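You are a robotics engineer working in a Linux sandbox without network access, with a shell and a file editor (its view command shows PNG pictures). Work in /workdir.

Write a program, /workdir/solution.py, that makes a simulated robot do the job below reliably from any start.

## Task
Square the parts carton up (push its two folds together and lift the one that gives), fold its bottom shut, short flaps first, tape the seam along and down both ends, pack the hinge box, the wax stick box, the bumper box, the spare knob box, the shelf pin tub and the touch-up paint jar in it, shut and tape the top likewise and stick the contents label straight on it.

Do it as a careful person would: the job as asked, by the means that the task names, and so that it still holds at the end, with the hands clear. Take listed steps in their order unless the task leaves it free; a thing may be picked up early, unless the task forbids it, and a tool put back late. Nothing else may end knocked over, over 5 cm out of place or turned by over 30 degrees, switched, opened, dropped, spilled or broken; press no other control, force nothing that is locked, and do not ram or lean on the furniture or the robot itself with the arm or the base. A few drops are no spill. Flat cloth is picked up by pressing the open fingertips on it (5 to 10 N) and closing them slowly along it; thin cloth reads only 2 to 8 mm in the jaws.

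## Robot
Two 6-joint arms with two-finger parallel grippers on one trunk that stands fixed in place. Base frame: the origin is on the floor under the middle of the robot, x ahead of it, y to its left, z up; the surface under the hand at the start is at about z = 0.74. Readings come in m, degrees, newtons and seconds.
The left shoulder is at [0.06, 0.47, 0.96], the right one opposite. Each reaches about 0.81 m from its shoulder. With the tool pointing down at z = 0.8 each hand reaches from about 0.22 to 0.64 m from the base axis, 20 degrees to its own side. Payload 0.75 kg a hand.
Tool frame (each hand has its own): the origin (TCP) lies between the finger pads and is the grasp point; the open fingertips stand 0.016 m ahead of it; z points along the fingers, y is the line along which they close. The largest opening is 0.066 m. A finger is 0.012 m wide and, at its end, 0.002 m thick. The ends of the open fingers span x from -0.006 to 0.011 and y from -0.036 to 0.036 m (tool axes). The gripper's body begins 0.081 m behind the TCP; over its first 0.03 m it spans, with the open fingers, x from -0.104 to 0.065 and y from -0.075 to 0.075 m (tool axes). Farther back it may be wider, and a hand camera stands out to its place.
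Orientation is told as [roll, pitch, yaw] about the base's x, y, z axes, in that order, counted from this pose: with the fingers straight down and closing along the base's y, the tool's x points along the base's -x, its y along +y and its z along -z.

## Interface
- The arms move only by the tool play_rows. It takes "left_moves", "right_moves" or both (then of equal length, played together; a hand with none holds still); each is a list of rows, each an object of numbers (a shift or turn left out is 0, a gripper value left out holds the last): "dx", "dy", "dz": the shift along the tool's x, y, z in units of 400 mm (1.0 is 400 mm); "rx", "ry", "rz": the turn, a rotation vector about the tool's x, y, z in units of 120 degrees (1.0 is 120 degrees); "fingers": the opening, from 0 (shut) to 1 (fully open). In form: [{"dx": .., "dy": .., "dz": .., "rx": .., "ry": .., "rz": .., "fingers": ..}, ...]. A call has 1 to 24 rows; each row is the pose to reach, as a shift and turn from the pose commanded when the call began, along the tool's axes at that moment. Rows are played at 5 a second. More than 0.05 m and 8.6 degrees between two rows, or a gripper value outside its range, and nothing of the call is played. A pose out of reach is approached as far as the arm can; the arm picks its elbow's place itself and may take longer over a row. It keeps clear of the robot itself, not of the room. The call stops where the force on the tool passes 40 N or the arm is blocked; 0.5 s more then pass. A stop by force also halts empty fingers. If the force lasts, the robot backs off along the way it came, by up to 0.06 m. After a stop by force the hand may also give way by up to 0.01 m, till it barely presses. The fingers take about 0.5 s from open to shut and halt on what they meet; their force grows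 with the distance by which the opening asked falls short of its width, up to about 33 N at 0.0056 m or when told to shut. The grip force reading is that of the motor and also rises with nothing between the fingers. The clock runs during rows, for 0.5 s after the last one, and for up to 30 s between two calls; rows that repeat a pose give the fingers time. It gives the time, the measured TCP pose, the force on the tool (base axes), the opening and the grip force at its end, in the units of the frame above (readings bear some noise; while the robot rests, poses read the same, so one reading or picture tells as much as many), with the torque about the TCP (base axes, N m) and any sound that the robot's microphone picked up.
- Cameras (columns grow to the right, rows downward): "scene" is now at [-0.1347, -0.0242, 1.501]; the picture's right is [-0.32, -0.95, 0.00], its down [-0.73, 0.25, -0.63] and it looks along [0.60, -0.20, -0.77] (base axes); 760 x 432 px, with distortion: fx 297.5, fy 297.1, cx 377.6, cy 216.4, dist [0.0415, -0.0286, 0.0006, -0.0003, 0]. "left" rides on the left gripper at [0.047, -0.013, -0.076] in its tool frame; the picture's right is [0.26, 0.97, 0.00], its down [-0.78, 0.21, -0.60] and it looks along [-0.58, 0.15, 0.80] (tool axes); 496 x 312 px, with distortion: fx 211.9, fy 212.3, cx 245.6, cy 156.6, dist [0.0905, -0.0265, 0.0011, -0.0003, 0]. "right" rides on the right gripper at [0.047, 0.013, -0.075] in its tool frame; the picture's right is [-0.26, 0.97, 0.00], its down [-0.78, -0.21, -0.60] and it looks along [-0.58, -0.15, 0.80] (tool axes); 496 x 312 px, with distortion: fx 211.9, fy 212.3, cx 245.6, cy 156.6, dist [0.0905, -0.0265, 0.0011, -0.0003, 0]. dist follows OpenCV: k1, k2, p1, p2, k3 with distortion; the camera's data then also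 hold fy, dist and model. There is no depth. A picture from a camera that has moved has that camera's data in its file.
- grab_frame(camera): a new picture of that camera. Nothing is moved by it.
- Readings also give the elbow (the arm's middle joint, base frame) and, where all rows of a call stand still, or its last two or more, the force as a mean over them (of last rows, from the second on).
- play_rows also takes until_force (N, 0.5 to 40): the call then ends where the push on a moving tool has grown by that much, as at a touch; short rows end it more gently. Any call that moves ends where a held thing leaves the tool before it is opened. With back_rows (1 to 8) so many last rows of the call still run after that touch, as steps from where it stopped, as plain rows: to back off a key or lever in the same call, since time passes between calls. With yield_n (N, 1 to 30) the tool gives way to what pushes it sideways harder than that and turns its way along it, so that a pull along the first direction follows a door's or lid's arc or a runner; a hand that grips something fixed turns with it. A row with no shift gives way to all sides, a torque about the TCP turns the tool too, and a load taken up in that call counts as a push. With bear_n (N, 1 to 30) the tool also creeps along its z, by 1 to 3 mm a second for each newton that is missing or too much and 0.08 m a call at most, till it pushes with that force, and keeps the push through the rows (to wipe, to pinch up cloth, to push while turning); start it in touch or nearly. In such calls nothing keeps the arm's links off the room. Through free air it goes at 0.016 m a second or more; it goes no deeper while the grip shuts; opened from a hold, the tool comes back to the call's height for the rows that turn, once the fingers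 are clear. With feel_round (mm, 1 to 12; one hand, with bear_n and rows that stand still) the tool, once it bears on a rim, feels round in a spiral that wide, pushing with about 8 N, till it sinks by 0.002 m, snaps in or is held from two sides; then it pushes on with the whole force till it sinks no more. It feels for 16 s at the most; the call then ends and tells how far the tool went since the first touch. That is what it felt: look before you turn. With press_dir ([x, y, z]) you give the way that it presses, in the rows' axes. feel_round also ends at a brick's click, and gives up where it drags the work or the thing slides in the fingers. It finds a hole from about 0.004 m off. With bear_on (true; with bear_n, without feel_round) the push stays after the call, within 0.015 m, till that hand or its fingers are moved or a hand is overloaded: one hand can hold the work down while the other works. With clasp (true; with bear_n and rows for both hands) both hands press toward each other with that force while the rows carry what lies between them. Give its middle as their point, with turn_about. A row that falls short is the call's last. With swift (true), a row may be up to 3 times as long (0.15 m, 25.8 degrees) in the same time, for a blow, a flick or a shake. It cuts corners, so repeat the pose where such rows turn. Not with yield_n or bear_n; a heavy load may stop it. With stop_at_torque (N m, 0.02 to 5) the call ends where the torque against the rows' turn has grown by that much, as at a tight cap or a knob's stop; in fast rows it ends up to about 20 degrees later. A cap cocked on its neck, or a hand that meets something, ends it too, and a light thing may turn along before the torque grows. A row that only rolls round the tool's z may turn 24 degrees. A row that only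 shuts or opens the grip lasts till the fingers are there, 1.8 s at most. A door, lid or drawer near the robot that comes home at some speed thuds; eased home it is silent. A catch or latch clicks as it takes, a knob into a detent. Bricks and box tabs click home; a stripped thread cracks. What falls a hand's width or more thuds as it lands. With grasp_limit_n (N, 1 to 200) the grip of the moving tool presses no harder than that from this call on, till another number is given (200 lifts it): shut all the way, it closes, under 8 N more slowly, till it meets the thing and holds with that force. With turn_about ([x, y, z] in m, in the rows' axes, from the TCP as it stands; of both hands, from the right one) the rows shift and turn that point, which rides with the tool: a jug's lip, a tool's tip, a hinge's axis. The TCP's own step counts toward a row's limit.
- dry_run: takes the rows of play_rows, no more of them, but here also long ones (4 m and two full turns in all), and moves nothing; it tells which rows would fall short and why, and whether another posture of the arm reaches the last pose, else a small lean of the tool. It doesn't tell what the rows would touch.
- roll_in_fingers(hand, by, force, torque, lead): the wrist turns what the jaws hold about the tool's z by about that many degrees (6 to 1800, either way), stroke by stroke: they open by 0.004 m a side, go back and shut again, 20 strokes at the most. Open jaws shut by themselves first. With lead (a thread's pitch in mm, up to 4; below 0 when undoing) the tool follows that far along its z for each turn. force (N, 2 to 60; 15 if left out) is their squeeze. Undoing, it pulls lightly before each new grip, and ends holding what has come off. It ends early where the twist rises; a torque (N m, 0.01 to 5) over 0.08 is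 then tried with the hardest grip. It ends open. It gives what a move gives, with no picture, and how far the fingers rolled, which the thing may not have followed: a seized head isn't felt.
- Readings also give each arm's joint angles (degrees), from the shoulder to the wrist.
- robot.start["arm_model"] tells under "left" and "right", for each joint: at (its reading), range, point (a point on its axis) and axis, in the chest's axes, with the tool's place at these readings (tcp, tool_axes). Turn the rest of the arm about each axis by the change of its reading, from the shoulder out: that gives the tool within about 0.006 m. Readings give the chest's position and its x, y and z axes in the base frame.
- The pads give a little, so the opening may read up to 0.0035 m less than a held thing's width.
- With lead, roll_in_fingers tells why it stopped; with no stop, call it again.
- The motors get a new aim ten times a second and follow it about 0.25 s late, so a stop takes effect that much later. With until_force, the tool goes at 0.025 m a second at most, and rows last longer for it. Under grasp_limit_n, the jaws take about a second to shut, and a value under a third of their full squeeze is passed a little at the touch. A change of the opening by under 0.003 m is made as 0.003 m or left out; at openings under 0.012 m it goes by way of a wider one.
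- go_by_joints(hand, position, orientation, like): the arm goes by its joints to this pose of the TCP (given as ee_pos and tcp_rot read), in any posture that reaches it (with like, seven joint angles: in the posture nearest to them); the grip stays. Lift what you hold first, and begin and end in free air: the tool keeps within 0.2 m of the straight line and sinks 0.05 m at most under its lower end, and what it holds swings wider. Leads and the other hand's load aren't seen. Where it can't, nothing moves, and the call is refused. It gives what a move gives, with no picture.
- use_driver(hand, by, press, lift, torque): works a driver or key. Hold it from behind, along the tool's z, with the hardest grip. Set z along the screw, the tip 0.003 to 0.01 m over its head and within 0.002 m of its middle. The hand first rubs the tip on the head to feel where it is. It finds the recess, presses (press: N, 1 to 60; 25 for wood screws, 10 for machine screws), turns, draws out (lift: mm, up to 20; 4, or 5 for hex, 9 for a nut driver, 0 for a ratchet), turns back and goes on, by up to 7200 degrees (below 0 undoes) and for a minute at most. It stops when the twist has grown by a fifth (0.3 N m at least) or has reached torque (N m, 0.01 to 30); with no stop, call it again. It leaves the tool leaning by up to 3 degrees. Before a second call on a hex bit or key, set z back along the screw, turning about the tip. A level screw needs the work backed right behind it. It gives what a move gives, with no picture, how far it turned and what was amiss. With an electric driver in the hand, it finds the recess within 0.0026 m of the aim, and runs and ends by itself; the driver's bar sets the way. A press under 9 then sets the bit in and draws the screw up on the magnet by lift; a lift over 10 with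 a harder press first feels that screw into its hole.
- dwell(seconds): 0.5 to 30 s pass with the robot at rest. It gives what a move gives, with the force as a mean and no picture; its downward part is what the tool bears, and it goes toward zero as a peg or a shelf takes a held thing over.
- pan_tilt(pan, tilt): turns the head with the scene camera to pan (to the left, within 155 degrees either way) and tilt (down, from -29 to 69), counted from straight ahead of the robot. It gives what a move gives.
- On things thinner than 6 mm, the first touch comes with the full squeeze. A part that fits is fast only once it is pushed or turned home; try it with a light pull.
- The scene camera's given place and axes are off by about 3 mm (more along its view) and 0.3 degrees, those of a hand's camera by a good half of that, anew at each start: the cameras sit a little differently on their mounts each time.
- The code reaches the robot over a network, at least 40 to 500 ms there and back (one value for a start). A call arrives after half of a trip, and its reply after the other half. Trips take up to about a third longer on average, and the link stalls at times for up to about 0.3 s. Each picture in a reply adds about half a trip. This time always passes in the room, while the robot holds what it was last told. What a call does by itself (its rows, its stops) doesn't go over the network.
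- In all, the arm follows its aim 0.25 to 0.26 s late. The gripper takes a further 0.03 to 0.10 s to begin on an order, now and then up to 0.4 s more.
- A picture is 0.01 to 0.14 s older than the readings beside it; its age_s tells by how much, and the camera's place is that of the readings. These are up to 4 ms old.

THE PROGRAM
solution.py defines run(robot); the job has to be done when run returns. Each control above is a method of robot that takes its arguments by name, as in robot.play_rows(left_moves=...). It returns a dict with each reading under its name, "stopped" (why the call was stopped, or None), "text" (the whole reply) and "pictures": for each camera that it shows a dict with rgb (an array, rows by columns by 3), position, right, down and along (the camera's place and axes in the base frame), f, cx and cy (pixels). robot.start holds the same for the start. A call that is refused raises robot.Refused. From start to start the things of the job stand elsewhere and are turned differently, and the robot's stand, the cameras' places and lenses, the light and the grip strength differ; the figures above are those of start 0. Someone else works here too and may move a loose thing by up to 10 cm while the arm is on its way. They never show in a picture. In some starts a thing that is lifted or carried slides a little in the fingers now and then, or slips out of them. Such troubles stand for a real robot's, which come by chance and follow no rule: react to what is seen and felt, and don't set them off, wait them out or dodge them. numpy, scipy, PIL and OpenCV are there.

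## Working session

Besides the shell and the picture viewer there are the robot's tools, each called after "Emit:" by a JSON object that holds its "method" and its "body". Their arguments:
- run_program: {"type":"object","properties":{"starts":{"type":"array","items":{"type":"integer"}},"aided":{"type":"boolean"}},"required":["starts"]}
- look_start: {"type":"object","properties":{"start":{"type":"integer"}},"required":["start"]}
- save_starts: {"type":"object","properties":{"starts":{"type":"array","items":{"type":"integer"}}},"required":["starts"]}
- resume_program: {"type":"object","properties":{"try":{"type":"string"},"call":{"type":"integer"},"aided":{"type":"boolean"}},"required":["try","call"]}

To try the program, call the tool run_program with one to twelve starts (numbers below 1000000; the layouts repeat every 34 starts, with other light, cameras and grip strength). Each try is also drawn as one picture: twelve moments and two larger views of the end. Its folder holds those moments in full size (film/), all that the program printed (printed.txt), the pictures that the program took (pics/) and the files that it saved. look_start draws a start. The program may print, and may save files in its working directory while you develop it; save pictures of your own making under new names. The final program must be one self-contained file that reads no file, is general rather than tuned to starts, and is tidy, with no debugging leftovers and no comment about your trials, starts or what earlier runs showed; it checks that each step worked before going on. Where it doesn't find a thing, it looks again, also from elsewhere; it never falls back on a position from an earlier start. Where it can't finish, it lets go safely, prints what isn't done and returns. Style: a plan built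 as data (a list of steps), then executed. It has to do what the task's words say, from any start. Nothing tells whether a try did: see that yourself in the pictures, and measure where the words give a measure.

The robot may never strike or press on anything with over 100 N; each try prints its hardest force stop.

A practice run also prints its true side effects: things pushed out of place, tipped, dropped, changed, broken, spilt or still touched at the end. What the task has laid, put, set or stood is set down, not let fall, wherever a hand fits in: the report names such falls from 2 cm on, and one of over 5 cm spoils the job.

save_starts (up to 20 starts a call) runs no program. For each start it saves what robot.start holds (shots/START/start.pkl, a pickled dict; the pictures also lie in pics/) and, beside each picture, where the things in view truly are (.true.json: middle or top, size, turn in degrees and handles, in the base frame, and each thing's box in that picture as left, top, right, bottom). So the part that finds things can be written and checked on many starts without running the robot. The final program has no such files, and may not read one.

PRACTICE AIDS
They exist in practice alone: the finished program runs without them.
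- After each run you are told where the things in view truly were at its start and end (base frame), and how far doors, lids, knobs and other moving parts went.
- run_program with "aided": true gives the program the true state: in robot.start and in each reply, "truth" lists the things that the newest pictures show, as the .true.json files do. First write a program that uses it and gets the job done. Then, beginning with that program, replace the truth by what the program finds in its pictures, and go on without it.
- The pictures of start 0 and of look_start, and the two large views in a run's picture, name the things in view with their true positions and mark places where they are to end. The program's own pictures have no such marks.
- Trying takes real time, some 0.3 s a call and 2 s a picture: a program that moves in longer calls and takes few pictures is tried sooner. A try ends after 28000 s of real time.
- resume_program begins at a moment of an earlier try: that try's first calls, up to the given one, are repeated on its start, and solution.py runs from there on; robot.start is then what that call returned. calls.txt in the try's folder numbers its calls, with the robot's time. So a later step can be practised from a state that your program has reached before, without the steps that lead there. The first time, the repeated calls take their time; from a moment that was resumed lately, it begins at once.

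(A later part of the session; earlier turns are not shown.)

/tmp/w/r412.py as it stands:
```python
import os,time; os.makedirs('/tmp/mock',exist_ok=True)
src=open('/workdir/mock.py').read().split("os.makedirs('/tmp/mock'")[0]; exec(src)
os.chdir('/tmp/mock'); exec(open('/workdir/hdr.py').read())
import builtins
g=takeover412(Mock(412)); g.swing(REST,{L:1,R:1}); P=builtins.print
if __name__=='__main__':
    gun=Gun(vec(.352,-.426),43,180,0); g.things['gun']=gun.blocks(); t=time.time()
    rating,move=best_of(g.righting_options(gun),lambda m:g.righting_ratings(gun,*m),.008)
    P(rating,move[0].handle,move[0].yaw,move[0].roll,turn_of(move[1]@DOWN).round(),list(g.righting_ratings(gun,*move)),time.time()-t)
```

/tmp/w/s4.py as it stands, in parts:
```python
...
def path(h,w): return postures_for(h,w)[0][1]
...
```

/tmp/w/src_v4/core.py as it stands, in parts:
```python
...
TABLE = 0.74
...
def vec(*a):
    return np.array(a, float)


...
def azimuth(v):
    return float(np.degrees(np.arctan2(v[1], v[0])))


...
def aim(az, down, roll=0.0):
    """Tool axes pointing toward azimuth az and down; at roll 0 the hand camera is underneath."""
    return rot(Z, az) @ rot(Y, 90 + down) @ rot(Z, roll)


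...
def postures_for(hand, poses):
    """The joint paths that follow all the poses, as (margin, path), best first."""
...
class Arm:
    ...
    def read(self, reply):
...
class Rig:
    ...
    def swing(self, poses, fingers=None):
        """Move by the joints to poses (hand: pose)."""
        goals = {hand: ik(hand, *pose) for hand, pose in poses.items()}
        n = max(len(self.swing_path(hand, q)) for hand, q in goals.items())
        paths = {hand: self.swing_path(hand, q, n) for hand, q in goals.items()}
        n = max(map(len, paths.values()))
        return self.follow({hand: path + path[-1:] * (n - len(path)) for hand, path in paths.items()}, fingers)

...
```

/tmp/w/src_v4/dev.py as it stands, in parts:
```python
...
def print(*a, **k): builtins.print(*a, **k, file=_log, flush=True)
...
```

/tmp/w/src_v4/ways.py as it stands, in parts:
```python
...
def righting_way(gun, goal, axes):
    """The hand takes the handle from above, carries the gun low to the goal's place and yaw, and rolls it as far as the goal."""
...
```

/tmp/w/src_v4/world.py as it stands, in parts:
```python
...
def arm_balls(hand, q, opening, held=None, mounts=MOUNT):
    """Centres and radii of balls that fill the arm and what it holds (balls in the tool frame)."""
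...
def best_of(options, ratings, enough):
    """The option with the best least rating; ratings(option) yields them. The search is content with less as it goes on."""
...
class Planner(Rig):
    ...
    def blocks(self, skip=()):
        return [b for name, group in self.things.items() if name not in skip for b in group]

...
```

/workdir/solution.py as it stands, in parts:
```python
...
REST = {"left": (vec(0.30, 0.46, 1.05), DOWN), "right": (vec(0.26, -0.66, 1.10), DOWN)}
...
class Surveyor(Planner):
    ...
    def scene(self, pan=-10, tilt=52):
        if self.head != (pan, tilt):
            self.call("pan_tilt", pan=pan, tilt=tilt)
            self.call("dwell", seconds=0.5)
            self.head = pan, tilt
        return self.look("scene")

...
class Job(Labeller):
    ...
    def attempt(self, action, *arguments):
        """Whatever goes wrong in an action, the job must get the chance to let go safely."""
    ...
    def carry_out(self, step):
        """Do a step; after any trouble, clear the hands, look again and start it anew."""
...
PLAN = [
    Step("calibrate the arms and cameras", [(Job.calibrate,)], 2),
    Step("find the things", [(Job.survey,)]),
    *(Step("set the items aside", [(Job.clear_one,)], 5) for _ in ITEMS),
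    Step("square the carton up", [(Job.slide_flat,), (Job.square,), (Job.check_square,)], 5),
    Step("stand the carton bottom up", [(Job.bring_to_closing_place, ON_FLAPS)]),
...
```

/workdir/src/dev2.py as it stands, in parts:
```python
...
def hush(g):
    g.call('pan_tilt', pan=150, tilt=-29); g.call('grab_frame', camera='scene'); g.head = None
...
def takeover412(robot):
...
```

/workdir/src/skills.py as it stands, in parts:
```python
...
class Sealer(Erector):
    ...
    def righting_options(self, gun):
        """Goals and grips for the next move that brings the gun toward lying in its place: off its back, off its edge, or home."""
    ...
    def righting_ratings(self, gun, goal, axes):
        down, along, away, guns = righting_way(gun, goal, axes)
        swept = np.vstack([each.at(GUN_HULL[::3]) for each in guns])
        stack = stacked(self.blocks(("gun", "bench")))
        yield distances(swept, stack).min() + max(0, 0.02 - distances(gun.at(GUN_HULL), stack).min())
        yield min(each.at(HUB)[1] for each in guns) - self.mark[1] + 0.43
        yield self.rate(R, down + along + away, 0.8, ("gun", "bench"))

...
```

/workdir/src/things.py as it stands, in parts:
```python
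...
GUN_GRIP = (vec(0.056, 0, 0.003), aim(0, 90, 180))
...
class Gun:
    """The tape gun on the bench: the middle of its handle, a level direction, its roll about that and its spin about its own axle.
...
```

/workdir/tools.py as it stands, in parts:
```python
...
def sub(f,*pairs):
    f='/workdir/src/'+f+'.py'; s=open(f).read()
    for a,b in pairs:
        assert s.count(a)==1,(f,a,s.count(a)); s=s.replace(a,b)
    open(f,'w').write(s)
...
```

```bash
cd /workdir; sed -n 385,420p src/core.py; cat hdr.py - > solution.py <<'E'
def run(robot):
    g = takeover412(robot); g.swing(REST, {L: 1, R: 1}); t0 = time.time()
    try:
        for number, s in list(enumerate(PLAN))[22:]:
            print(f'== {number} {s.what} t={g.reply["time_s"]:.0f} real {time.time() - t0:.0f}')
            if not g.carry_out(s):
                print('FAILED', number); builtins.print('FAILED', s.what)
                if s.vital: break
        g.attempt(Job.rest); g.scene()
    finally: hush(g)
E
python3 lint.py; python3 - <<'E'
import re
s=open('/workdir/solution.py').read(); print(s[:200])
E
```

```text
            path = [q0 + (q - q0) * k / n for k in range(n + 1)]
            poses = [fk(hand, s) for s in path]
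            if all(steps_needed(a, b, 0.036, 7.0) == 1 for a, b in zip(poses, poses[1:])):
                return path[1:]
            n += 1 + n // 8

    def swing(self, poses, fingers=None):
        """Move by the joints to poses (hand: pose)."""
        goals = {hand: ik(hand, *pose) for hand, pose in poses.items()}
        n = max(len(self.swing_path(hand, q)) for hand, q in goals.items())
        paths = {hand: self.swing_path(hand, q, n) for hand, q in goals.items()}
        n = max(map(len, paths.values()))
        return self.follow({hand: path + path[-1:] * (n - len(path)) for hand, path in paths.items()}, fingers)

    def by_joints(self, hand, q):
        """Go straight by the joints, also through a straight wrist; None if the robot refuses."""
        arm = self.arm[hand]
        p, R = arm.command(q, np.zeros(6), np.zeros(3))
        like = np.insert(np.degrees(q - arm.offset) * JOINT_SIGN[hand], 2, 0.0)
        try:
            reply = self.call("go_by_joints", hand=hand, position=p.tolist(), like=like.tolist(),
                              orientation=Rotation.from_matrix(R @ DOWN.T).as_euler("xyz", degrees=True).tolist())
        except self.robot.Refused:
            return None
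        arm.sent, arm.goal = (p, R), q
        if halted(reply):
            arm.resync()
            self.check_grips()
        return not halted(reply)

    def check_grips(self):
        for hand in HANDS:
            if self.held[hand] is not None and f"({hand} hand): the held thing left" in self.reply["text"]:
                self.let_go(hand)
                raise Slipped(f"something slipped out of the {hand} hand")

no attribute sum return errors(x), {camera: sum(g.sum() > 12 for g, shot in zip(good, shots) if s
lint done
for _f in ('core','world','cam','calib','vision','carton','things','finding','ways','skills','plan','dev','dev2'): exec(compile(open(f'/workdir/src/{_f}.py').read(),_f,'exec'))
def run(robot):
    g =
```

Emit:
{"method": "resume_program", "body": {"try": "116_start412", "call": 873, "aided": true}}

```text
start 412: the program ran to its end; ended at 2302 s after 258 calls; force stops 9, the hardest at 50 N; side effects: none; picture: runs/118_start412/film.png
truly, at the start (base frame, m): parts carton middle [0.47, -0.31, 0.742], turned -90.0 degrees; hinge box middle [0.373, 0.029, 0.76], turned -73.0 degrees; parts carton inside top [0.425, -0.31, 0.828], turned -90.0 degrees; wax stick box middle [0.345, -0.095, 0.751], turned -89.0 degrees; bumper box middle [0.428, -0.076, 0.75], turned 118.0 degrees; spare knob box middle [0.573, -0.153, 0.76], turned -88.0 degrees; shelf pin tub middle [0.459, 0.076, 0.757], turned 95.0 degrees; touch-up paint jar middle [0.495, -0.095, 0.761], turned -90.0 degrees; contents label middle [0.59, -0.045, 0.815], turned -90.0 degrees; green light lead middle [0.396, 0.17, 0.743]; green plug middle [0.506, 0.122, 0.747], turned -90.0 degrees; parts carton left bottom flap middle [0.38, -0.275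, 0.749], turned to 0.0 degrees (shut 90.0, open 0.0); parts carton front bottom flap middle [0.376, -0.31, 0.742], turned to 0.0 degrees (shut 90.0, open 0.0); parts carton left wall middle [0.47, -0.275, 0.749], turned to 2.0 degrees (shut 90.0, open 0.0); label feeder middle [0.616, -0.045, 0.777], turned -90.0 degrees; parts carton back bottom flap middle [0.376, -0.48, 0.752], turned to 0.0 degrees (shut 90.0, open 0.0)
truly, at the end (base frame, m): parts carton middle [0.461, -0.104, 0.792], turned -68.0 degrees; hinge box middle [0.34, -0.156, 0.765], turned -66.0 degrees; parts carton inside top [0.38, -0.136, 0.748], turned -68.0 degrees; wax stick box middle [0.356, -0.064, 0.758], turned -69.0 degrees; bumper box middle [0.408, -0.221, 0.757], turned 111.0 degrees; shelf pin tub middle [0.427, -0.147, 0.763], turned 18.0 degrees; contents label middle [0.42, -0.12, 0.845], turned -159.0 degrees; blue light lead middle [0.396, 0.355, 0.743]; red tape gun middle [0.451, -0.721, 0.767], turned 116.0 degrees; green light lead middle [0.396, 0.17, 0.743]
truly, parts that move: parts carton left bottom flap turns from 90 (shut) to 0 (open) degrees: 0 at the start, 0 to 139.1 on the way, 89.7 at the end; parts carton front bottom flap turns from 90 (shut) to 0 (open) degrees: 0 at the start, 0 to 90.3 on the way, 90 at the end; parts carton left wall turns from 90 (shut) to 0 (open) degrees: 2 at the start, 2 to 135 on the way, 89.8 at the end; parts carton back bottom flap turns from 90 (shut) to 0 (open) degrees: 0 at the start, 0 to 90.3 on the way, 90 at the end; parts carton back wall turns from 90 (shut) to 0 (open) degrees: 178 at the start, 45 to 178 on the way, 90.2 at the end; parts carton left top flap turns from 90 (shut) to 0 (open) degrees: 0 at the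 start, 0 to 139.3 on the way, 90 at the end; parts carton back top flap turns from 90 (shut) to 0 (open) degrees: 0 at the start, -0.2 to 90.3 on the way, 89.8 at the end; parts carton front top flap turns from 90 (shut) to 0 (open) degrees: 0 at the start, -0.5 to 90.3 on the way, 90.3 at the end
FAILED put the tape gun back
```

```bash
cd /workdir; grep -v "^   true\|label u\|  best" runs/118_start412/log.txt | cut -c1-210 | head -150; ls runs/118_start412/views | tr '\n' ' '
```

```text
== 22 put the tape gun back t=1711 real 0
  fallen [(180, 0, 41, 0.76), (180, 0, 41, 0.74), (90, 7, -143, 0.53), (90, 7, -146, 0.52), (90, 7, -145, 0.5), (180, 0, 40, 0.5), (-90, -21, -160, 0.46)] [ 0.3467 -0.4223  0.769 ]
#4 see tape gun  [0.76]
  fallen [(180, 0, 43, 0.77), (180, 0, 43, 0.77), (180, 0, 43, 0.77), (180, 0, 43, 0.77), (180, 0, 43, 0.76), (180, 0, 43, 0.6), (90, 7, -138, 0.43)] [ 0.3516 -0.4262  0.769 ]
#7 see tape gun [-4. -1.] 0 [0.77]
  righting [ 0.39   -0.6561  0.8251] 0.0 -105 [  18.    7. -136.]
  gun 0.0216
#16  r p[ 0.449 -0.662  0.83 ] e[ 3. -3.  4.] dq[-0.2 -0.4 -0.1  0.7 -0.4  0.3] F[ 2. -2. -5.] o0.0216
  fallen [(180, 0, 41, 1.0), (180, 0, 42, 1.0), (180, 0, 44, 0.83), (90, 7, 55, 0.52), (90, 7, 55, 0.48), (90, 7, 57, 0.39), (-90, -21, 92, 0.36)] [ 0.2272 -0.7755  0.769 ]
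#21 see tape gun [-11.   5.] -5 [1.]
  fallen [(180, 0, 47, 0.79), (180, 0, 42, 0.68), (180, 0, 46, 0.53), (-90, -21, 83, 0.38), (90, 7, 71, 0.31), (-90, 47, -21, 0.28), (-90, -21, 89, 0.27)] [ 0.2345 -0.7881  0.769 ]
#24 see tape gun [-3. -7.] 1 [0.79]
  righting [ 0.39   -0.6561  0.8251] 0.0 -105 [  17.    8. -132.]
  fallen [(-90, -21, -4, 0.78), (-90, -21, -4, 0.75), (90, 7, 8, 0.73), (90, 7, 10, 0.67), (-90, -21, -6, 0.62), (180, 0, -39, 0.46), (0, 0, -8, 0.44)] [ 0.1989 -0.6721  0.7727]
#33 see tape gun [-32.  43.] -33 [0.78]
  fallen [(90, 7, 10, 0.51), (-90, -21, 8, 0.43), (90, 7, 8, 0.41), (-90, -21, -4, 0.39), (-90, 47, -58, 0.39), (-90, 47, -60, 0.35), (-90, 47, -55, 0.32)] [ 0.2045 -0.6971  0.7598]
#36 see tape gun [-26.  18.] -19 [0.51]
  fallen [(-90, -21, -4, 0.78), (-90, -21, -4, 0.72), (90, 7, 9, 0.69), (90, 7, 10, 0.67), (-90, -21, -6, 0.62), (180, 0, -39, 0.46), (0, 0, -9, 0.44)] [ 0.1989 -0.6722  0.7727]
#39 see tape gun  [0.78]
  righting [ 0.39   -0.6561  0.7809] 21.0 -28 [-55.   2. 168.]
   >> 43 ['stopped in row 8 (right hand): the force on the tool passed its limit at 40 N (the readings are from after the stop); the commanded pose is now the me']
  fallen [(180, 0, 4, 0.97), (180, 0, 5, 0.97), (180, 0, 6, 0.89), (90, 7, 13, 0.64), (90, 7, 12, 0.64), (90, 7, 14, 0.52), (-90, 47, -86, 0.5)] [ 0.2132 -0.7151  0.769 ]
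#49 see tape gun [-7. 13.] -6 [0.97]
  fallen [(180, 0, 9, 0.82), (180, 0, 9, 0.81), (180, 0, 9, 0.74), (-90, -21, 154, 0.5), (-90, 47, -86, 0.5), (-90, -21, 154, 0.43), (-90, 47, -38, 0.4)] [ 0.2131 -0.7283  0.769 ]
#52 see tape gun [-7. -0.] -1 [0.82]
  righting [ 0.39   -0.6561  0.8251] 0.0 -105 [  22.    2. -169.]
  gun 0.0442
   >> 58 ['stopped in row 5 (right hand): the force on the tool passed its limit at 49 N (the readings are from after the stop); the commanded pose is now the me']
#58  r p[ 0.266 -0.73   0.789] e[-0.  0.  0.] dq[0. 0. 0. 0. 0. 0.] F[-5. -3. 10.] o0.0143
  fallen [(180, 0, 78, 0.88), (180, 0, 78, 0.88), (180, 0, 78, 0.86), (0, 0, -102, 0.52), (90, 7, 84, 0.49), (0, 0, 78, 0.47), (90, 7, 99, 0.45)] [ 0.3607 -0.8225  0.769 ]
#63 see tape gun [-11.  -4.] -3 [0.88]
  fallen [(180, 0, 81, 0.8), (180, 0, 81, 0.78), (180, 0, 81, 0.77), (180, 0, 81, 0.76), (180, 0, 81, 0.69), (180, 0, 80, 0.63), (0, 0, -99, 0.62)] [ 0.3683 -0.8228  0.769 ]
#66 see tape gun [-4. -5.] -0 [0.8]
  righting [ 0.39   -0.6561  0.8251] 0.0 -105 [ 13.  11. -99.]
   >> 70 ['stopped in row 9 (right hand): the force on the tool passed its limit at 44 N (the readings are from after the stop); the commanded pose is now the me']
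  fallen [(180, 0, 111, 0.74), (180, 0, 111, 0.72), (180, 0, 109, 0.53), (-90, -21, 107, 0.39), (-90, 47, -60, 0.34), (90, 7, 106, 0.33), (-90, -21, 127, 0.32)] [ 0.4439 -0.8266  0.769 ]
#75 see tape gun [-0. -6.] 1 [0.74]
  fallen [(180, 0, 110, 0.67), (180, 0, 111, 0.64), (180, 0, 110, 0.63), (0, 0, -70, 0.51), (0, 0, -69, 0.51), (0, 0, -69, 0.51), (0, 0, -69, 0.49)] [ 0.4433 -0.8272  0.769 ]
#78 see tape gun [-1. -6.] 0 [0.67]
  righting [ 0.39   -0.6561  0.8251] 0.0 -105 [  9.  13. -69.]
  fallen [(180, 0, 88, 0.81), (180, 0, 87, 0.74), (180, 0, 86, 0.66), (0, 0, 95, 0.42), (-90, 47, -54, 0.42), (0, 0, -85, 0.41), (-90, 47, -31, 0.41)] [ 0.3682 -0.8346  0.769 ]
#86 see tape gun [-8. -8.] -2 [0.81]
  fallen [(180, 0, 90, 0.75), (180, 0, 90, 0.73), (180, 0, 90, 0.72), (180, 0, 90, 0.71), (180, 0, 90, 0.7), (0, 0, -90, 0.58), (0, 0, -90, 0.57)] [ 0.3733 -0.8295  0.769 ]
#89 see tape gun [-3. -2.] -0 [0.75]
  righting [ 0.39   -0.6561  0.8251] 0.0 -105 [ 12.  12. -90.]
   >> 92 ['stopped in row 9 (right hand): the force on the tool passed its limit at 50 N (the readings are from after the stop); the commanded pose is now the me']
Trouble: the tape gun is not back in its place
  fallen [(180, 0, 101, 0.83), (180, 0, 101, 0.76), (180, 0, 99, 0.56), (-90, 47, -56, 0.36), (90, 7, 120, 0.35), (-90, -21, 125, 0.32), (-90, -21, 111, 0.32)] [ 0.4128 -0.8327  0.769 ]
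#97 see tape gun [-3. -5.] 0 [0.83]
  fallen [(180, 0, 101, 0.72), (180, 0, 102, 0.72), (180, 0, 101, 0.72), (180, 0, 101, 0.71), (0, 0, -78, 0.53), (0, 0, -79, 0.52), (0, 0, -79, 0.51)] [ 0.4142 -0.8338  0.769 ]
#100 see tape gun [-2. -6.] 0 [0.72]
#103 see carton at [ 0.379 -0.138] -68.0 sh 0 fl [90. 90.] err [-2. -2.  0.] 0.7 sh 0.7 true 90 [1.]
  fallen [(180, 0, 101, 0.78), (180, 0, 101, 0.78), (180, 0, 99, 0.56), (-90, 47, -56, 0.36), (90, 7, 100, 0.36), (-90, -21, 125, 0.35), (90, 7, 119, 0.35)] [ 0.4132 -0.8329  0.769 ]
#107 see tape gun [-3. -5.] 0 [0.78]
  fallen [(180, 0, 101, 0.68), (180, 0, 101, 0.67), (180, 0, 102, 0.66), (0, 0, -79, 0.55), (0, 0, -78, 0.55), (0, 0, -78, 0.54), (0, 0, -78, 0.53)] [ 0.4138 -0.8336  0.769 ]
#110 see tape gun [-2. -6.] 0 [0.68]
  righting [ 0.39   -0.6561  0.8251] 0.0 -105 [ 10.  13. -78.]
   >> 113 ['stopped in row 9 (right hand): the force on the tool passed its limit at 44 N (the readings are from after the stop); the commanded pose is now the me']
  fallen [(180, 0, 114, 0.74), (180, 0, 114, 0.74), (180, 0, 113, 0.74), (-90, -21, 130, 0.39), (-90, -21, 130, 0.39), (-90, 47, -50, 0.34), (90, 7, 111, 0.33)] [ 0.4467 -0.8255  0.769 ]
#118 see tape gun [ 1. -6.] 1 [0.74]
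  fallen [(180, 0, 113, 0.66), (180, 0, 113, 0.64), (180, 0, 114, 0.6), (0, 0, -65, 0.48), (180, 0, 112, 0.47), (0, 0, -66, 0.47), (180, 0, 112, 0.46)] [ 0.4457 -0.8255  0.769 ]
#121 see tape gun [-0. -6.] 0 [0.66]
  righting [ 0.39   -0.6561  0.8251] 0.0 -105 [  9.  13. -66.]
   >> 125 ['stopped in row 9 (right hand): the force on the tool passed its limit at 44 N (the readings are from after the stop); the commanded pose is now the me']
  fallen [(180, 0, 118, 0.74), (180, 0, 118, 0.7), (180, 0, 115, 0.5), (-90, -21, 123, 0.36), (-90, -21, 124, 0.33), (90, 7, 123, 0.3), (-90, 47, -50, 0.3)] [ 0.4589 -0.8206  0.769 ]
#130 see tape gun [ 2. -6.] 0 [0.74]
  fallen [(180, 0, 117, 0.65), (180, 0, 118, 0.63), (180, 0, 118, 0.62), (0, 0, -63, 0.46), (0, 0, -61, 0.44), (180, 0, 117, 0.44), (0, 0, -63, 0.43)] [ 0.4588 -0.8227  0.769 ]
#133 see tape gun [ 2. -8.] -1 [0.65]
  fallen [(180, 0, 118, 0.74), (180, 0, 118, 0.7), (180, 0, 115, 0.5), (-90, -21, -45, 0.37), (-90, -21, 123, 0.36), (-90, -21, 124, 0.36), (90, 7, 123, 0.3)] [ 0.4589 -0.8206  0.769 ]
#136 see tape gun  [0.74]
  righting [ 0.39   -0.6561  0.8251] 0.0 -105 [  8.  14. -62.]
  fallen [(180, 0, 87, 0.8), (180, 0, 87, 0.8), (180, 0, 85, 0.7), (0, 0, 93, 0.45), (-90, -21, 101, 0.42), (-90, 47, -53, 0.42), (90, 7, 105, 0.4)] [ 0.3767 -0.827   0.769 ]
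#145 see tape gun [-8. -5.] -2 [0.8]
  fallen [(180, 0, 89, 0.77), (180, 0, 89, 0.76), (180, 0, 89, 0.75), (180, 0, 89, 0.75), (0, 0, -91, 0.62), (180, 0, 88, 0.6), (180, 0, 88, 0.58)] [ 0.3817 -0.8277  0.769 ]
#148 see tape gun [-3. -6.] -0 [0.77]
  righting [ 0.39   -0.6561  0.8251] 0.0 -105 [ 12.  12. -91.]
   >> 150 ['stopped in row 9 (right hand): the force on the tool passed its limit at 48 N (the readings are from after the stop); the commanded pose is now the me']
  fallen [(180, 0, 115, 0.74), (180, 0, 114, 0.72), (180, 0, 113, 0.54), (-90, -21, 131, 0.39), (-90, -21, 131, 0.36), (-90, 47, -50, 0.34), (-90, 47, -50, 0.34)] [ 0.4517 -0.8236  0.769 ]
#155 see tape gun [ 1. -6.] 1 [0.74]
  fallen [(180, 0, 114, 0.68), (180, 0, 114, 0.67), (180, 0, 114, 0.67), (180, 0, 115, 0.6), (180, 0, 115, 0.6), (0, 0, -65, 0.49), (0, 0, -64, 0.48)] [ 0.4511 -0.8242  0.769 ]
#158 see tape gun [ 0. -6.] 0 [0.68]
  righting [ 0.39   -0.6561  0.8251] 0.0 -105 [  9.  13. -65.]
  fallen [(180, 0, 81, 0.86), (180, 0, 81, 0.86), (180, 0, 81, 0.86), (0, 0, -100, 0.48), (90, 7, 102, 0.45), (90, 7, 87, 0.45), (0, 0, 78, 0.44)] [ 0.3646 -0.8212  0.769 ]
#168 see tape gun [-10.  -3.] -3 [0.86]
  fallen [(180, 0, 84, 0.79), (180, 0, 84, 0.77), (180, 0, 84, 0.77), (180, 0, 84, 0.77), (180, 0, 83, 0.67), (180, 0, 83, 0.63), (0, 0, -97, 0.59)] [ 0.3717 -0.8208  0.769 ]
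#171 see tape gun [-3. -3.] -0 [0.79]
  righting [ 0.39   -0.6561  0.8251] 0.0 -105 [ 13.  11. -96.]
   >> 176 ['stopped in row 9 (right hand): the force on the tool passed its limit at 48 N (the readings are from after the stop); the commanded pose is now the me']
  fallen [(180, 0, 88, 0.82), (180, 0, 87, 0.78), (180, 0, 88, 0.78), (0, 0, 94, 0.42), (90, 7, 107, 0.4), (-90, -21, 102, 0.39), (-90, 47, -51, 0.39)] [ 0.3991 -0.8224  0.769 ]
#181 see tape gun [-7. -4.] -2 [0.82]
  fallen [(180, 0, 89, 0.8), (180, 0, 89, 0.78), (180, 0, 89, 0.78), (180, 0, 89, 0.76), (180, 0, 90, 0.75), (180, 0, 89, 0.69), (0, 0, -91, 0.56)] [ 0.4029 -0.8235  0.769 ]
#184 see tape gun [-3. -6.] -1 [0.8]
  righting [ 0.39   -0.6561  0.8251] 0.0 -105 [ 12.  12. -90.]
   >> 188 ['stopped in row 9 (right hand): the force on the tool passed its limit at 45 N (the readings are from after the stop); the commanded pose is now the me']
Trouble: the tape gun is not back in its place
  fallen [(180, 0, 116, 0.76), (180, 0, 116, 0.74), (180, 0, 115, 0.54), (-90, -21, 112, 0.35), (-90, -21, 133, 0.33), (-90, -21, 125, 0.31), (90, 7, 133, 0.3)] [ 0.4771 -0.8182  0.769 ]
#193 see tape gun [ 0. -5.] 0 [0.76]
  fallen [(180, 0, 116, 0.73), (180, 0, 115, 0.7), (180, 0, 116, 0.68), (180, 0, 116, 0.68), (180, 0, 115, 0.54), (0, 0, -65, 0.47), (0, 0, -65, 0.45)] [ 0.4768 -0.8196  0.769 ]
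#196 see tape gun [-0. -7.] -0 [0.73]
#199 see carton at [ 0.379 -0.138] -68.0 sh 0 fl [90. 90.] err [-1. -3.  0.] 0.8 sh 0.7 true 90 [0.99]
FAILED 22
== 23 lay the label on t=2186 real 310
#203 see label [-1. -1.] -0 [0.78 1.  ]
#206 see carton at [ 0.379 -0.138] -67.9 sh 1 fl [90. 90.] [0.98]
#207 see carton at [ 0.379 -0.138] -67.9 sh 1 fl [90. 90.] [0.98]
  turn left -45
#210 see label [-1. -1.] -0 [0.78 1.  ]
#215 see label [-1. -1.] -0 [0.78 1.  ]
#219  l p[ 0.53  -0.021  0.817] e[-1.  1. -1.] dq[-0.  -0.1  0.3 -0.  -0.   0.2] F[-2.  1.  1.] o0.023
#224 see carton at [ 0.379 -0.138] -68.0 sh 1 fl [90. 90.] err [-1. -2. -0.] 0.2 sh 1.2 true 90 90 90 90 [0.98]
#226 see carton at [ 0.38  -0.138] -67.9 sh 1 fl [90. 90.] err [-1. -2. -0.] 0.4 sh 1.1 true 90 90 90 90 [0.92]
  label pivot -0.4703672971371553 1.0
#229  l p[ 0.421 -0.06   0.862] e[-0. -0.  7.] dq[-0.  -0.7  0.2 -0.1 -0.2 -0.3] F[1. 2. 4.] o0.0002
== 24 press the label on, straight t=2255 real 370
#254 see carton at [ 0.379 -0.138] -68.0 sh 1 fl [90. 90.] [0.99]
#255 see label on the carton  [0.93 1.  ]
  label at [-0.0011  0.0437  0.    ] -1.1984806413413338
0004s.pkl 0007r.pkl 0021s.pkl 0024r.pkl 0033s.pkl 0036r.pkl 0039r.pkl 0049s.pkl 0052r.pkl 0063s.pkl 0066r.pkl 0075s.pkl 0078r.pkl 0086s.pkl 0089r.pkl 0097s.pkl 0100r.pkl 0103s.pkl 0107s.pkl 0110r.pkl 0118s.pkl 0121r.pkl 0130s.pkl 0133r.pkl 0136r.pkl 0145s.pkl 0148r.pkl 0155s.pkl 0158r.pkl 0168s.pkl 0171r.pkl 0181s.pkl 0184r.pkl 0193s.pkl 0196r.pkl 0199s.pkl 0203s.pkl 0206s.pkl 0207s.pkl 0210s.pkl 0215s.pkl 0224s.pkl 0226s.pkl 0227s.pkl 0254s.pkl 0255s.pkl 0256s.pkl 
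```

View /workdir/runs/118_start412/film.png

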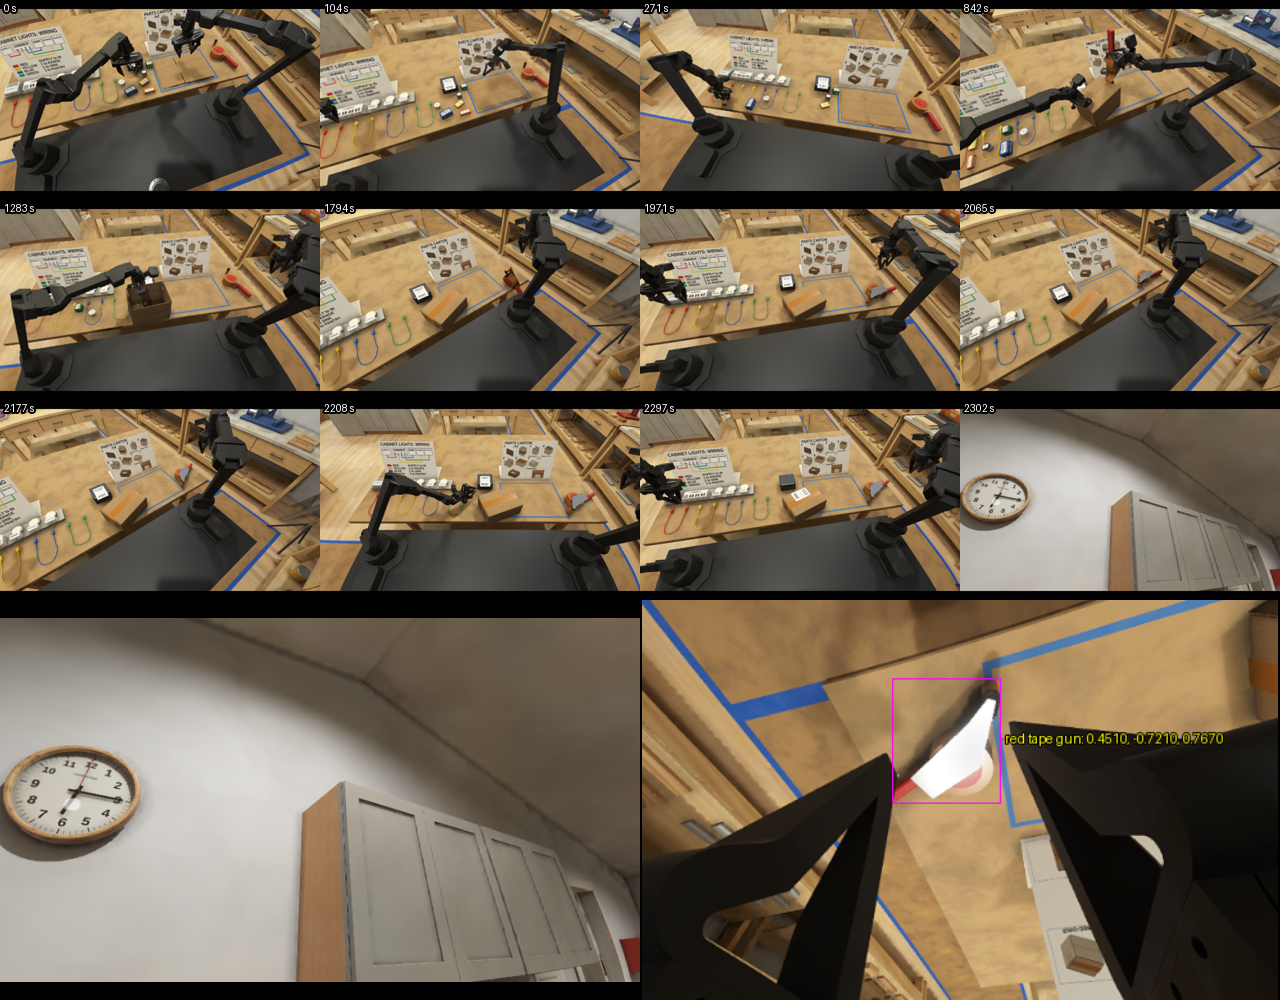

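```bash
cd /workdir; sed -n 28,38p runs/097_start139/log.txt | cut -c1-160; ./ed.sh <<'E'
sub('things',('(90, 7), (180, 0)','(90, 7), (180, 47)'))
sub('ways',('''    grip = GUN_GRIP[0] * X + 0.003 * gun.axes[2], gun.axes.T @ axes
''','''    along = 0.025 if gun.roll else GUN_GRIP[0][0]
    grip = along * X + 0.003 * gun.axes[2], gun.axes.T @ axes
'''))
sub('skills',('''        rolls = {0: [0], -90: [-28], 90: [28], 180: [-105, 105]}[gun.roll]
''','''        roll = {0: 0, -90: -28, 90: 28, 180: -90}[gun.roll]
        leans = (0, -15, -30) if gun.roll == 180 else (0, 15, -15, 30, -30)
'''),
('''        dip = -np.degrees(np.arcsin(gun.axes[2, 0]))
''','''        bearing, dip = azimuth(gun.axes[:, 0]), -np.degrees(np.arcsin(gun.axes[2, 0]))
'''),
('''            for turn, roll, flip, lean in product((0, 1), rolls, (180, 0), (0, 15, -15, 30, -30)):''','''            for turn, flip, lean in product((0, 1), (180, 0), leans):'''),
('aim(gun.yaw, 90 + dip + lean, flip)','aim(bearing, 90 + dip + lean, flip)'))
E
grep -n "^def aim" -A6 src/core.py; grep -n "    def rate\b" -A14 src/world.py; grep -n "    def rate(" -A14 src/world.py
cat > /tmp/w/r2.py <<'E'
exec(open('/tmp/w/r412.py').read().split("if __name__")[0])
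for x,y,yaw in [(.352,-.426,43)]+[(x,y,yaw) for x,y in((.35,-.55),(.5,-.5),(.45,-.7)) for yaw in range(-150,181,60)]:
    gun=Gun(vec(x,y),yaw+47,180,47); g.things['gun']=gun.blocks(); t=time.time(); out=[]
    for k in range(2):
        rating,move=best_of(g.righting_options(gun),lambda m:g.righting_ratings(gun,*m),.008)
        if move is None: out.append('none'); break
        down,along,away,_=righting_way(gun,*move); margin,path=postures_for(R,down+along+away)[0]
        low=min((B[0][:,2]-B[1]).min() for B in (arm_balls(R,q,.066) for q in path[-20:]))-TABLE
        out.append(f'{rating:.3f} {move[0].handle[:2].round(2)} {move[0].yaw:.0f} tool{along[-1][1][:,2].round(2)} low {low:.3f} {time.time()-t:.1f}s |')
        gun=move[0]
    P(x,y,yaw,*out)
E
python3 /tmp/w/r2.py
```

```text
#368 see tape gun [ 3. -1.] 2 [0.83]
  best 0.0253 9
  righting [ 0.39   -0.5567  0.8433] -47.0 -28 [-13.  13.  88.]
  gun 0.046
#378  r p[ 0.441 -0.566  0.833] e[ 1. -4.  7.] dq[-0.4 -1.9  1.1  0.6 -1.1  1.2] F[ 2. -1. -5.] o0.046
  fallen [(0, 0, -8, 1.0), (0, 0, -8, 1.0), (0, 0, -8, 1.0), (-90, -21, 10, 0.81), (-90, -21, 11, 0.77), (-90, -21, 5, 0.65), (180, 0, 12, 0.61)] [ 0.3727 -0.55
#382 see tape gun [ 3. -1.] -1 [1.]
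  best 0.0097 2
  righting [ 0.5115 -0.6741  0.769 ] 7.65832406272807 0 [-22.   2. 171.]
  gun 0.0218
#389  r p[ 0.571 -0.672  0.78 ] e[ 4. -5.  8.] dq[-0.5 -0.3 -1.   0.5  0.5 -0.8] F[ 0. -0. -3.] o0.0218
79:def aim(az, down, roll=0.0):
80-    """Tool axes pointing toward azimuth az and down; at roll 0 the hand camera is underneath."""
81-    return rot(Z, az) @ rot(Y, 90 + down) @ rot(Z, roll)
82-
83-
84-def between(a, b, k):
85-    return a[0] + (b[0] - a[0]) * k, a[1] @ turned(turn_of(a[1].T @ b[1]) * k)
163:    def rate(self, hand, way, fingers, skip=(), more=()):
164-        """How much room there is along a way, a degree to a joint's limit counting as 1.5 mm."""
165-        try:
166-            margin, path = postures_for(hand, way)[0]
167-        except OutOfReach:
168-            return -1.0
169-        room = self.gauge(hand, fingers * FULL_OPENING, skip, False, more)
170-        return min(0.0015 * margin, *map(room, path[::-2] + path[:1]))
171-
172-    @staticmethod
173-    def reach(hand, way):
174-        """Like rate, for the joints alone."""
175-        try:
176-            return 0.0015 * postures_for(hand, way)[0][0]
177-        except OutOfReach:
163:    def rate(self, hand, way, fingers, skip=(), more=()):
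164-        """How much room there is along a way, a degree to a joint's limit counting as 1.5 mm."""
165-        try:
166-            margin, path = postures_for(hand, way)[0]
167-        except OutOfReach:
168-            return -1.0
169-        room = self.gauge(hand, fingers * FULL_OPENING, skip, False, more)
170-        return min(0.0015 * margin, *map(room, path[::-2] + path[:1]))
171-
172-    @staticmethod
173-    def reach(hand, way):
174-        """Like rate, for the joints alone."""
175-        try:
176-            return 0.0015 * postures_for(hand, way)[0][0]
177-        except OutOfReach:
0.352 -0.426 43 0.020 [ 0.39 -0.66] -47 tool[0.73 0.68 0.  ] low 0.025 0.1s | 0.008 [ 0.39 -0.66] -47 tool[ 0.19  0.9  -0.4 ] low 0.058 0.2s |
0.35 -0.55 -150 0.026 [ 0.39 -0.66] -47 tool[0.73 0.68 0.  ] low 0.025 0.1s | 0.008 [ 0.39 -0.66] -47 tool[ 0.19  0.9  -0.4 ] low 0.058 0.2s |
0.35 -0.55 -90 0.035 [ 0.39 -0.66] -47 tool[0.73 0.68 0.  ] low 0.025 0.1s | 0.008 [ 0.39 -0.66] -47 tool[ 0.19  0.9  -0.4 ] low 0.058 0.1s |
0.35 -0.55 -30 0.035 [ 0.39 -0.66] -47 tool[0.73 0.68 0.  ] low 0.025 0.1s | 0.008 [ 0.39 -0.66] -47 tool[ 0.19  0.9  -0.4 ] low 0.058 0.1s |
0.35 -0.55 30 0.035 [ 0.39 -0.66] -47 tool[0.73 0.68 0.  ] low 0.025 0.1s | 0.008 [ 0.39 -0.66] -47 tool[ 0.19  0.9  -0.4 ] low 0.058 0.2s |
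0.35 -0.55 90 0.032 [ 0.39 -0.66] -47 tool[0.73 0.68 0.  ] low 0.025 0.3s | 0.008 [ 0.39 -0.66] -47 tool[ 0.19  0.9  -0.4 ] low 0.058 0.4s |
0.35 -0.55 150 0.015 [ 0.39 -0.66] -47 tool[0.73 0.68 0.  ] low 0.025 0.2s | 0.008 [ 0.39 -0.66] -47 tool[ 0.19  0.9  -0.4 ] low 0.058 0.3s |
0.5 -0.5 -150 0.035 [ 0.39 -0.66] -47 tool[0.73 0.68 0.  ] low 0.025 0.1s | 0.008 [ 0.39 -0.66] -47 tool[ 0.19  0.9  -0.4 ] low 0.058 0.2s |
0.5 -0.5 -90 0.035 [ 0.39 -0.66] -47 tool[0.73 0.68 0.  ] low 0.025 0.1s | 0.008 [ 0.39 -0.66] -47 tool[ 0.19  0.9  -0.4 ] low 0.058 0.2s |
0.5 -0.5 -30 0.033 [ 0.39 -0.66] -47 tool[0.73 0.68 0.  ] low 0.025 0.1s | 0.008 [ 0.39 -0.66] -47 tool[ 0.19  0.9  -0.4 ] low 0.058 0.2s |
0.5 -0.5 30 0.026 [ 0.39 -0.66] -47 tool[0.73 0.68 0.  ] low 0.025 0.1s | 0.008 [ 0.39 -0.66] -47 tool[ 0.19  0.9  -0.4 ] low 0.058 0.2s |
0.5 -0.5 90 0.013 [ 0.35 -0.63] -47 tool[0.73 0.68 0.  ] low 0.025 1.0s | 0.022 [ 0.39 -0.66] -47 tool[ 0.19  0.9  -0.4 ] low 0.058 1.1s |
0.5 -0.5 150 0.011 [ 0.38 -0.67] -47 tool[0.73 0.68 0.  ] low 0.025 0.3s | 0.008 [ 0.39 -0.66] -47 tool[ 0.19  0.9  -0.4 ] low 0.058 0.4s |
0.45 -0.7 -150 0.035 [ 0.39 -0.66] -47 tool[0.73 0.68 0.  ] low 0.025 0.1s | 0.008 [ 0.39 -0.66] -47 tool[ 0.19  0.9  -0.4 ] low 0.058 0.2s |
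0.45 -0.7 -90 -0.002 [ 0.39 -0.66] -47 tool[0.73 0.68 0.  ] low 0.025 1.7s | 0.008 [ 0.39 -0.66] -47 tool[ 0.19  0.9  -0.4 ] low 0.058 1.8s |
0.45 -0.7 -30 0.022 [ 0.39 -0.66] -47 tool[0.73 0.68 0.  ] low 0.025 0.1s | 0.008 [ 0.39 -0.66] -47 tool[ 0.19  0.9  -0.4 ] low 0.058 0.2s |
0.45 -0.7 30 0.009 [ 0.35 -0.63] -47 tool[0.73 0.68 0.  ] low 0.025 0.9s | 0.022 [ 0.39 -0.66] -47 tool[ 0.19  0.9  -0.4 ] low 0.058 1.0s |
0.45 -0.7 90 0.024 [ 0.39 -0.66] -47 tool[0.73 0.68 0.  ] low 0.025 0.2s | 0.008 [ 0.39 -0.66] -47 tool[ 0.19  0.9  -0.4 ] low 0.058 0.2s |
0.45 -0.7 150 none
```

Emit:
{"method": "resume_program", "body": {"try": "116_start412", "call": 873, "aided": true}}

```text
start 412: the program ran to its end; ended at 1946 s after 104 calls; force stops 0; side effects: none; picture: runs/119_start412/film.png
truly, at the start (base frame, m): parts carton middle [0.47, -0.31, 0.742], turned -90.0 degrees; hinge box middle [0.373, 0.029, 0.76], turned -73.0 degrees; parts carton inside top [0.425, -0.31, 0.828], turned -90.0 degrees; wax stick box middle [0.345, -0.095, 0.751], turned -89.0 degrees; bumper box middle [0.428, -0.076, 0.75], turned 118.0 degrees; spare knob box middle [0.573, -0.153, 0.76], turned -88.0 degrees; shelf pin tub middle [0.459, 0.076, 0.757], turned 95.0 degrees; touch-up paint jar middle [0.495, -0.095, 0.761], turned -90.0 degrees; contents label middle [0.59, -0.045, 0.815], turned -90.0 degrees; green light lead middle [0.396, 0.17, 0.743]; green plug middle [0.506, 0.122, 0.747], turned -90.0 degrees; parts carton left bottom flap middle [0.38, -0.275, 0.749], turned to 0.0 degrees (shut 90.0, open 0.0); parts carton front bottom flap middle [0.376, -0.31, 0.742], turned to 0.0 degrees (shut 90.0, open 0.0); parts carton left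 wall middle [0.47, -0.275, 0.749], turned to 2.0 degrees (shut 90.0, open 0.0); label feeder middle [0.616, -0.045, 0.777], turned -90.0 degrees; parts carton back bottom flap middle [0.376, -0.48, 0.752], turned to 0.0 degrees (shut 90.0, open 0.0)
truly, at the end (base frame, m): blue light lead middle [0.396, 0.355, 0.743]; blue plug middle [0.506, 0.307, 0.747], turned -90.0 degrees; red tape gun middle [0.495, -0.733, 0.769], turned 10.0 degrees; green light lead middle [0.396, 0.17, 0.743]; green plug middle [0.506, 0.218, 0.747], turned -90.0 degrees
truly, parts that move: parts carton left bottom flap turns from 90 (shut) to 0 (open) degrees: 0 at the start, 0 to 0 on the way, 0 at the end; parts carton front bottom flap turns from 90 (shut) to 0 (open) degrees: 0 at the start, 0 to 0 on the way, 0 at the end; parts carton left wall turns from 90 (shut) to 0 (open) degrees: 2 at the start, 2 to 89.8 on the way, 89.8 at the end; parts carton back bottom flap turns from 90 (shut) to 0 (open) degrees: 0 at the start, 0 to 0 on the way, 0 at the end; parts carton right top flap turns from 90 (shut) to 0 (open) degrees: 90 at the start, 90 to 90 on the way, 90 at the end; parts carton back top flap turns from 90 (shut) to 0 (open) degrees: 90.1 at the start, 89.8 to 90.1 on the way, 89.8 at the end; parts carton front top flap turns from 90 (shut) to 0 (open) degrees: 90.3 at the start, 90.2 to 90.3 on the way, 90.3 at the end; parts carton back wall turns from 90 (shut) to 0 (open) degrees: 90.2 at the start, 90.2 to 90.2 on the way, 90.2 at the end
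```

```bash
cd /workdir; grep -v "^   true\|label u\|  best" runs/119_start412/log.txt | cut -c1-210 | head -70
```

```text
== 22 put the tape gun back t=1711 real 0
  fallen [(180, 47, 88, 0.76), (180, 47, 87, 0.74), (90, 7, -148, 0.54), (90, 7, -143, 0.49), (-90, 47, -10, 0.49), (180, 47, 87, 0.48), (90, 7, -146, 0.48)] [ 0.3461 -0.4224  0.769 ]
#4 see tape gun  [0.76]
  fallen [(180, 47, 90, 0.77), (180, 47, 90, 0.77), (180, 47, 90, 0.76), (180, 47, 90, 0.76), (180, 47, 90, 0.75), (180, 47, 90, 0.66), (90, 7, -138, 0.44)] [ 0.3516 -0.4262  0.769 ]
#7 see tape gun [-4. -1.] 47 [0.77]
  righting [ 0.39   -0.6561  0.9062] -47.0 -90 [ 0. -0. 43.]
  gun 0.0216
#15  r p[ 0.402 -0.676  0.892] e[ 2. -5.  4.] dq[-0.2 -0.6 -0.5  0.4 -0.4  0.3] F[ 2. -3. -4.] o0.0216
  fallen [(-90, 47, -48, 0.89), (-90, 47, -48, 0.84), (-90, -21, 132, 0.81), (-90, 47, -48, 0.78), (-90, -21, 132, 0.78), (-90, -21, 131, 0.75), (90, 7, 131, 0.68)] [ 0.4077 -0.66    0.9062]
#20 see tape gun [-0. -3.] -1 [0.89]
  fallen [(-90, 47, -48, 0.65), (-90, 47, -48, 0.64), (-90, 47, -48, 0.63), (-90, 47, -48, 0.63), (-90, 47, -48, 0.63), (-90, 47, -46, 0.53), (90, 7, 132, 0.36)] [ 0.4058 -0.6577  0.9062]
#23 see tape gun [-2. -1.] -1 [0.65]
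  fallen [(-90, 47, -48, 0.89), (-90, 47, -48, 0.86), (-90, 47, -48, 0.84), (-90, -21, 132, 0.78), (-90, -21, 132, 0.75), (-90, -21, 131, 0.75), (90, 7, 131, 0.62)] [ 0.4077 -0.66    0.9062]
#26 see tape gun  [0.89]
  righting [ 0.39   -0.6561  0.8433] -47.0 -28 [  7.  16. -47.]
  gun 0.0338
#33  r p[ 0.411 -0.661  0.838] e[-0. -2.  2.] dq[-0.1 -0.5  0.  -0.2 -0.3  1.2] F[-2.  1. -3.] o0.0338
  fallen [(0, 0, 2, 0.98), (0, 0, 2, 0.98), (0, 0, 2, 0.98), (-90, -21, 22, 0.8), (-90, -21, 22, 0.78), (-90, -21, 22, 0.78), (90, 7, 11, 0.61)] [ 0.3543 -0.697   0.769 ]
#37 see tape gun [-1. -0.] -1 [0.98]
  righting [ 0.404  -0.7644  0.769 ] 8.836572221725419 0 [   0.    0. -178.]
  gun 0.0216
#42  r p[ 0.459 -0.757  0.774] e[-0. -1.  2.] dq[-0.1 -0.3  0.  -0.1  0.1  0.1] F[ 1. -2. -3.] o0.0216
  fallen [(0, 0, 9, 1.0), (0, 0, 9, 1.0), (0, 0, 9, 0.97), (-90, -21, 32, 0.85), (-90, -21, 34, 0.83), (-90, -21, 36, 0.78), (90, 7, 42, 0.7)] [ 0.4054 -0.7663  0.769 ]
#47 see tape gun [-1. -0.] -1 [1.]
== 23 lay the label on t=1834 real 74
#50 see label [-1. -1.] -0 [0.79 1.  ]
#53 see carton at [ 0.379 -0.138] -68.1 sh 1 fl [90. 90.] [1.]
#54 see carton at [ 0.379 -0.138] -68.0 sh 1 fl [90. 90.] [1.]
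  turn left -45
#57 see label [-1. -1.] 0 [0.79 1.  ]
#62 see label [-1. -1.] 0 [0.79 1.  ]
#65  l p[ 0.53  -0.021  0.816] e[-1.  1. -2.] dq[-0.   0.1  0.2 -0.3 -0.1  0.2] F[-7.  7.  4.] o0.0232
#70 see carton at [ 0.379 -0.138] -68.0 sh 1 fl [90. 90.] err [-1. -2. -0.] 0.3 sh 1.1 true 90 90 90 90 [0.98]
#72 see carton at [ 0.379 -0.138] -68.0 sh 1 fl [90. 90.] err [-1. -2. -0.] 0.3 sh 1.1 true 90 90 90 90 [0.95]
  label pivot -0.09489811025943151 1.0
#75  l p[ 0.423 -0.061  0.862] e[ 1. -1.  7.] dq[ 0.  -0.2 -0.2 -0.9 -0.4 -0.6] F[ 14. -10.   3.] o0.0002
== 24 press the label on, straight t=1899 real 137
#100 see carton at [ 0.379 -0.138] -67.9 sh 1 fl [90. 90.] [0.98]
#101 see label on the carton  [0.93 1.  ]
  label at [0.001 0.045 0.   ] -0.5013389677711331
```

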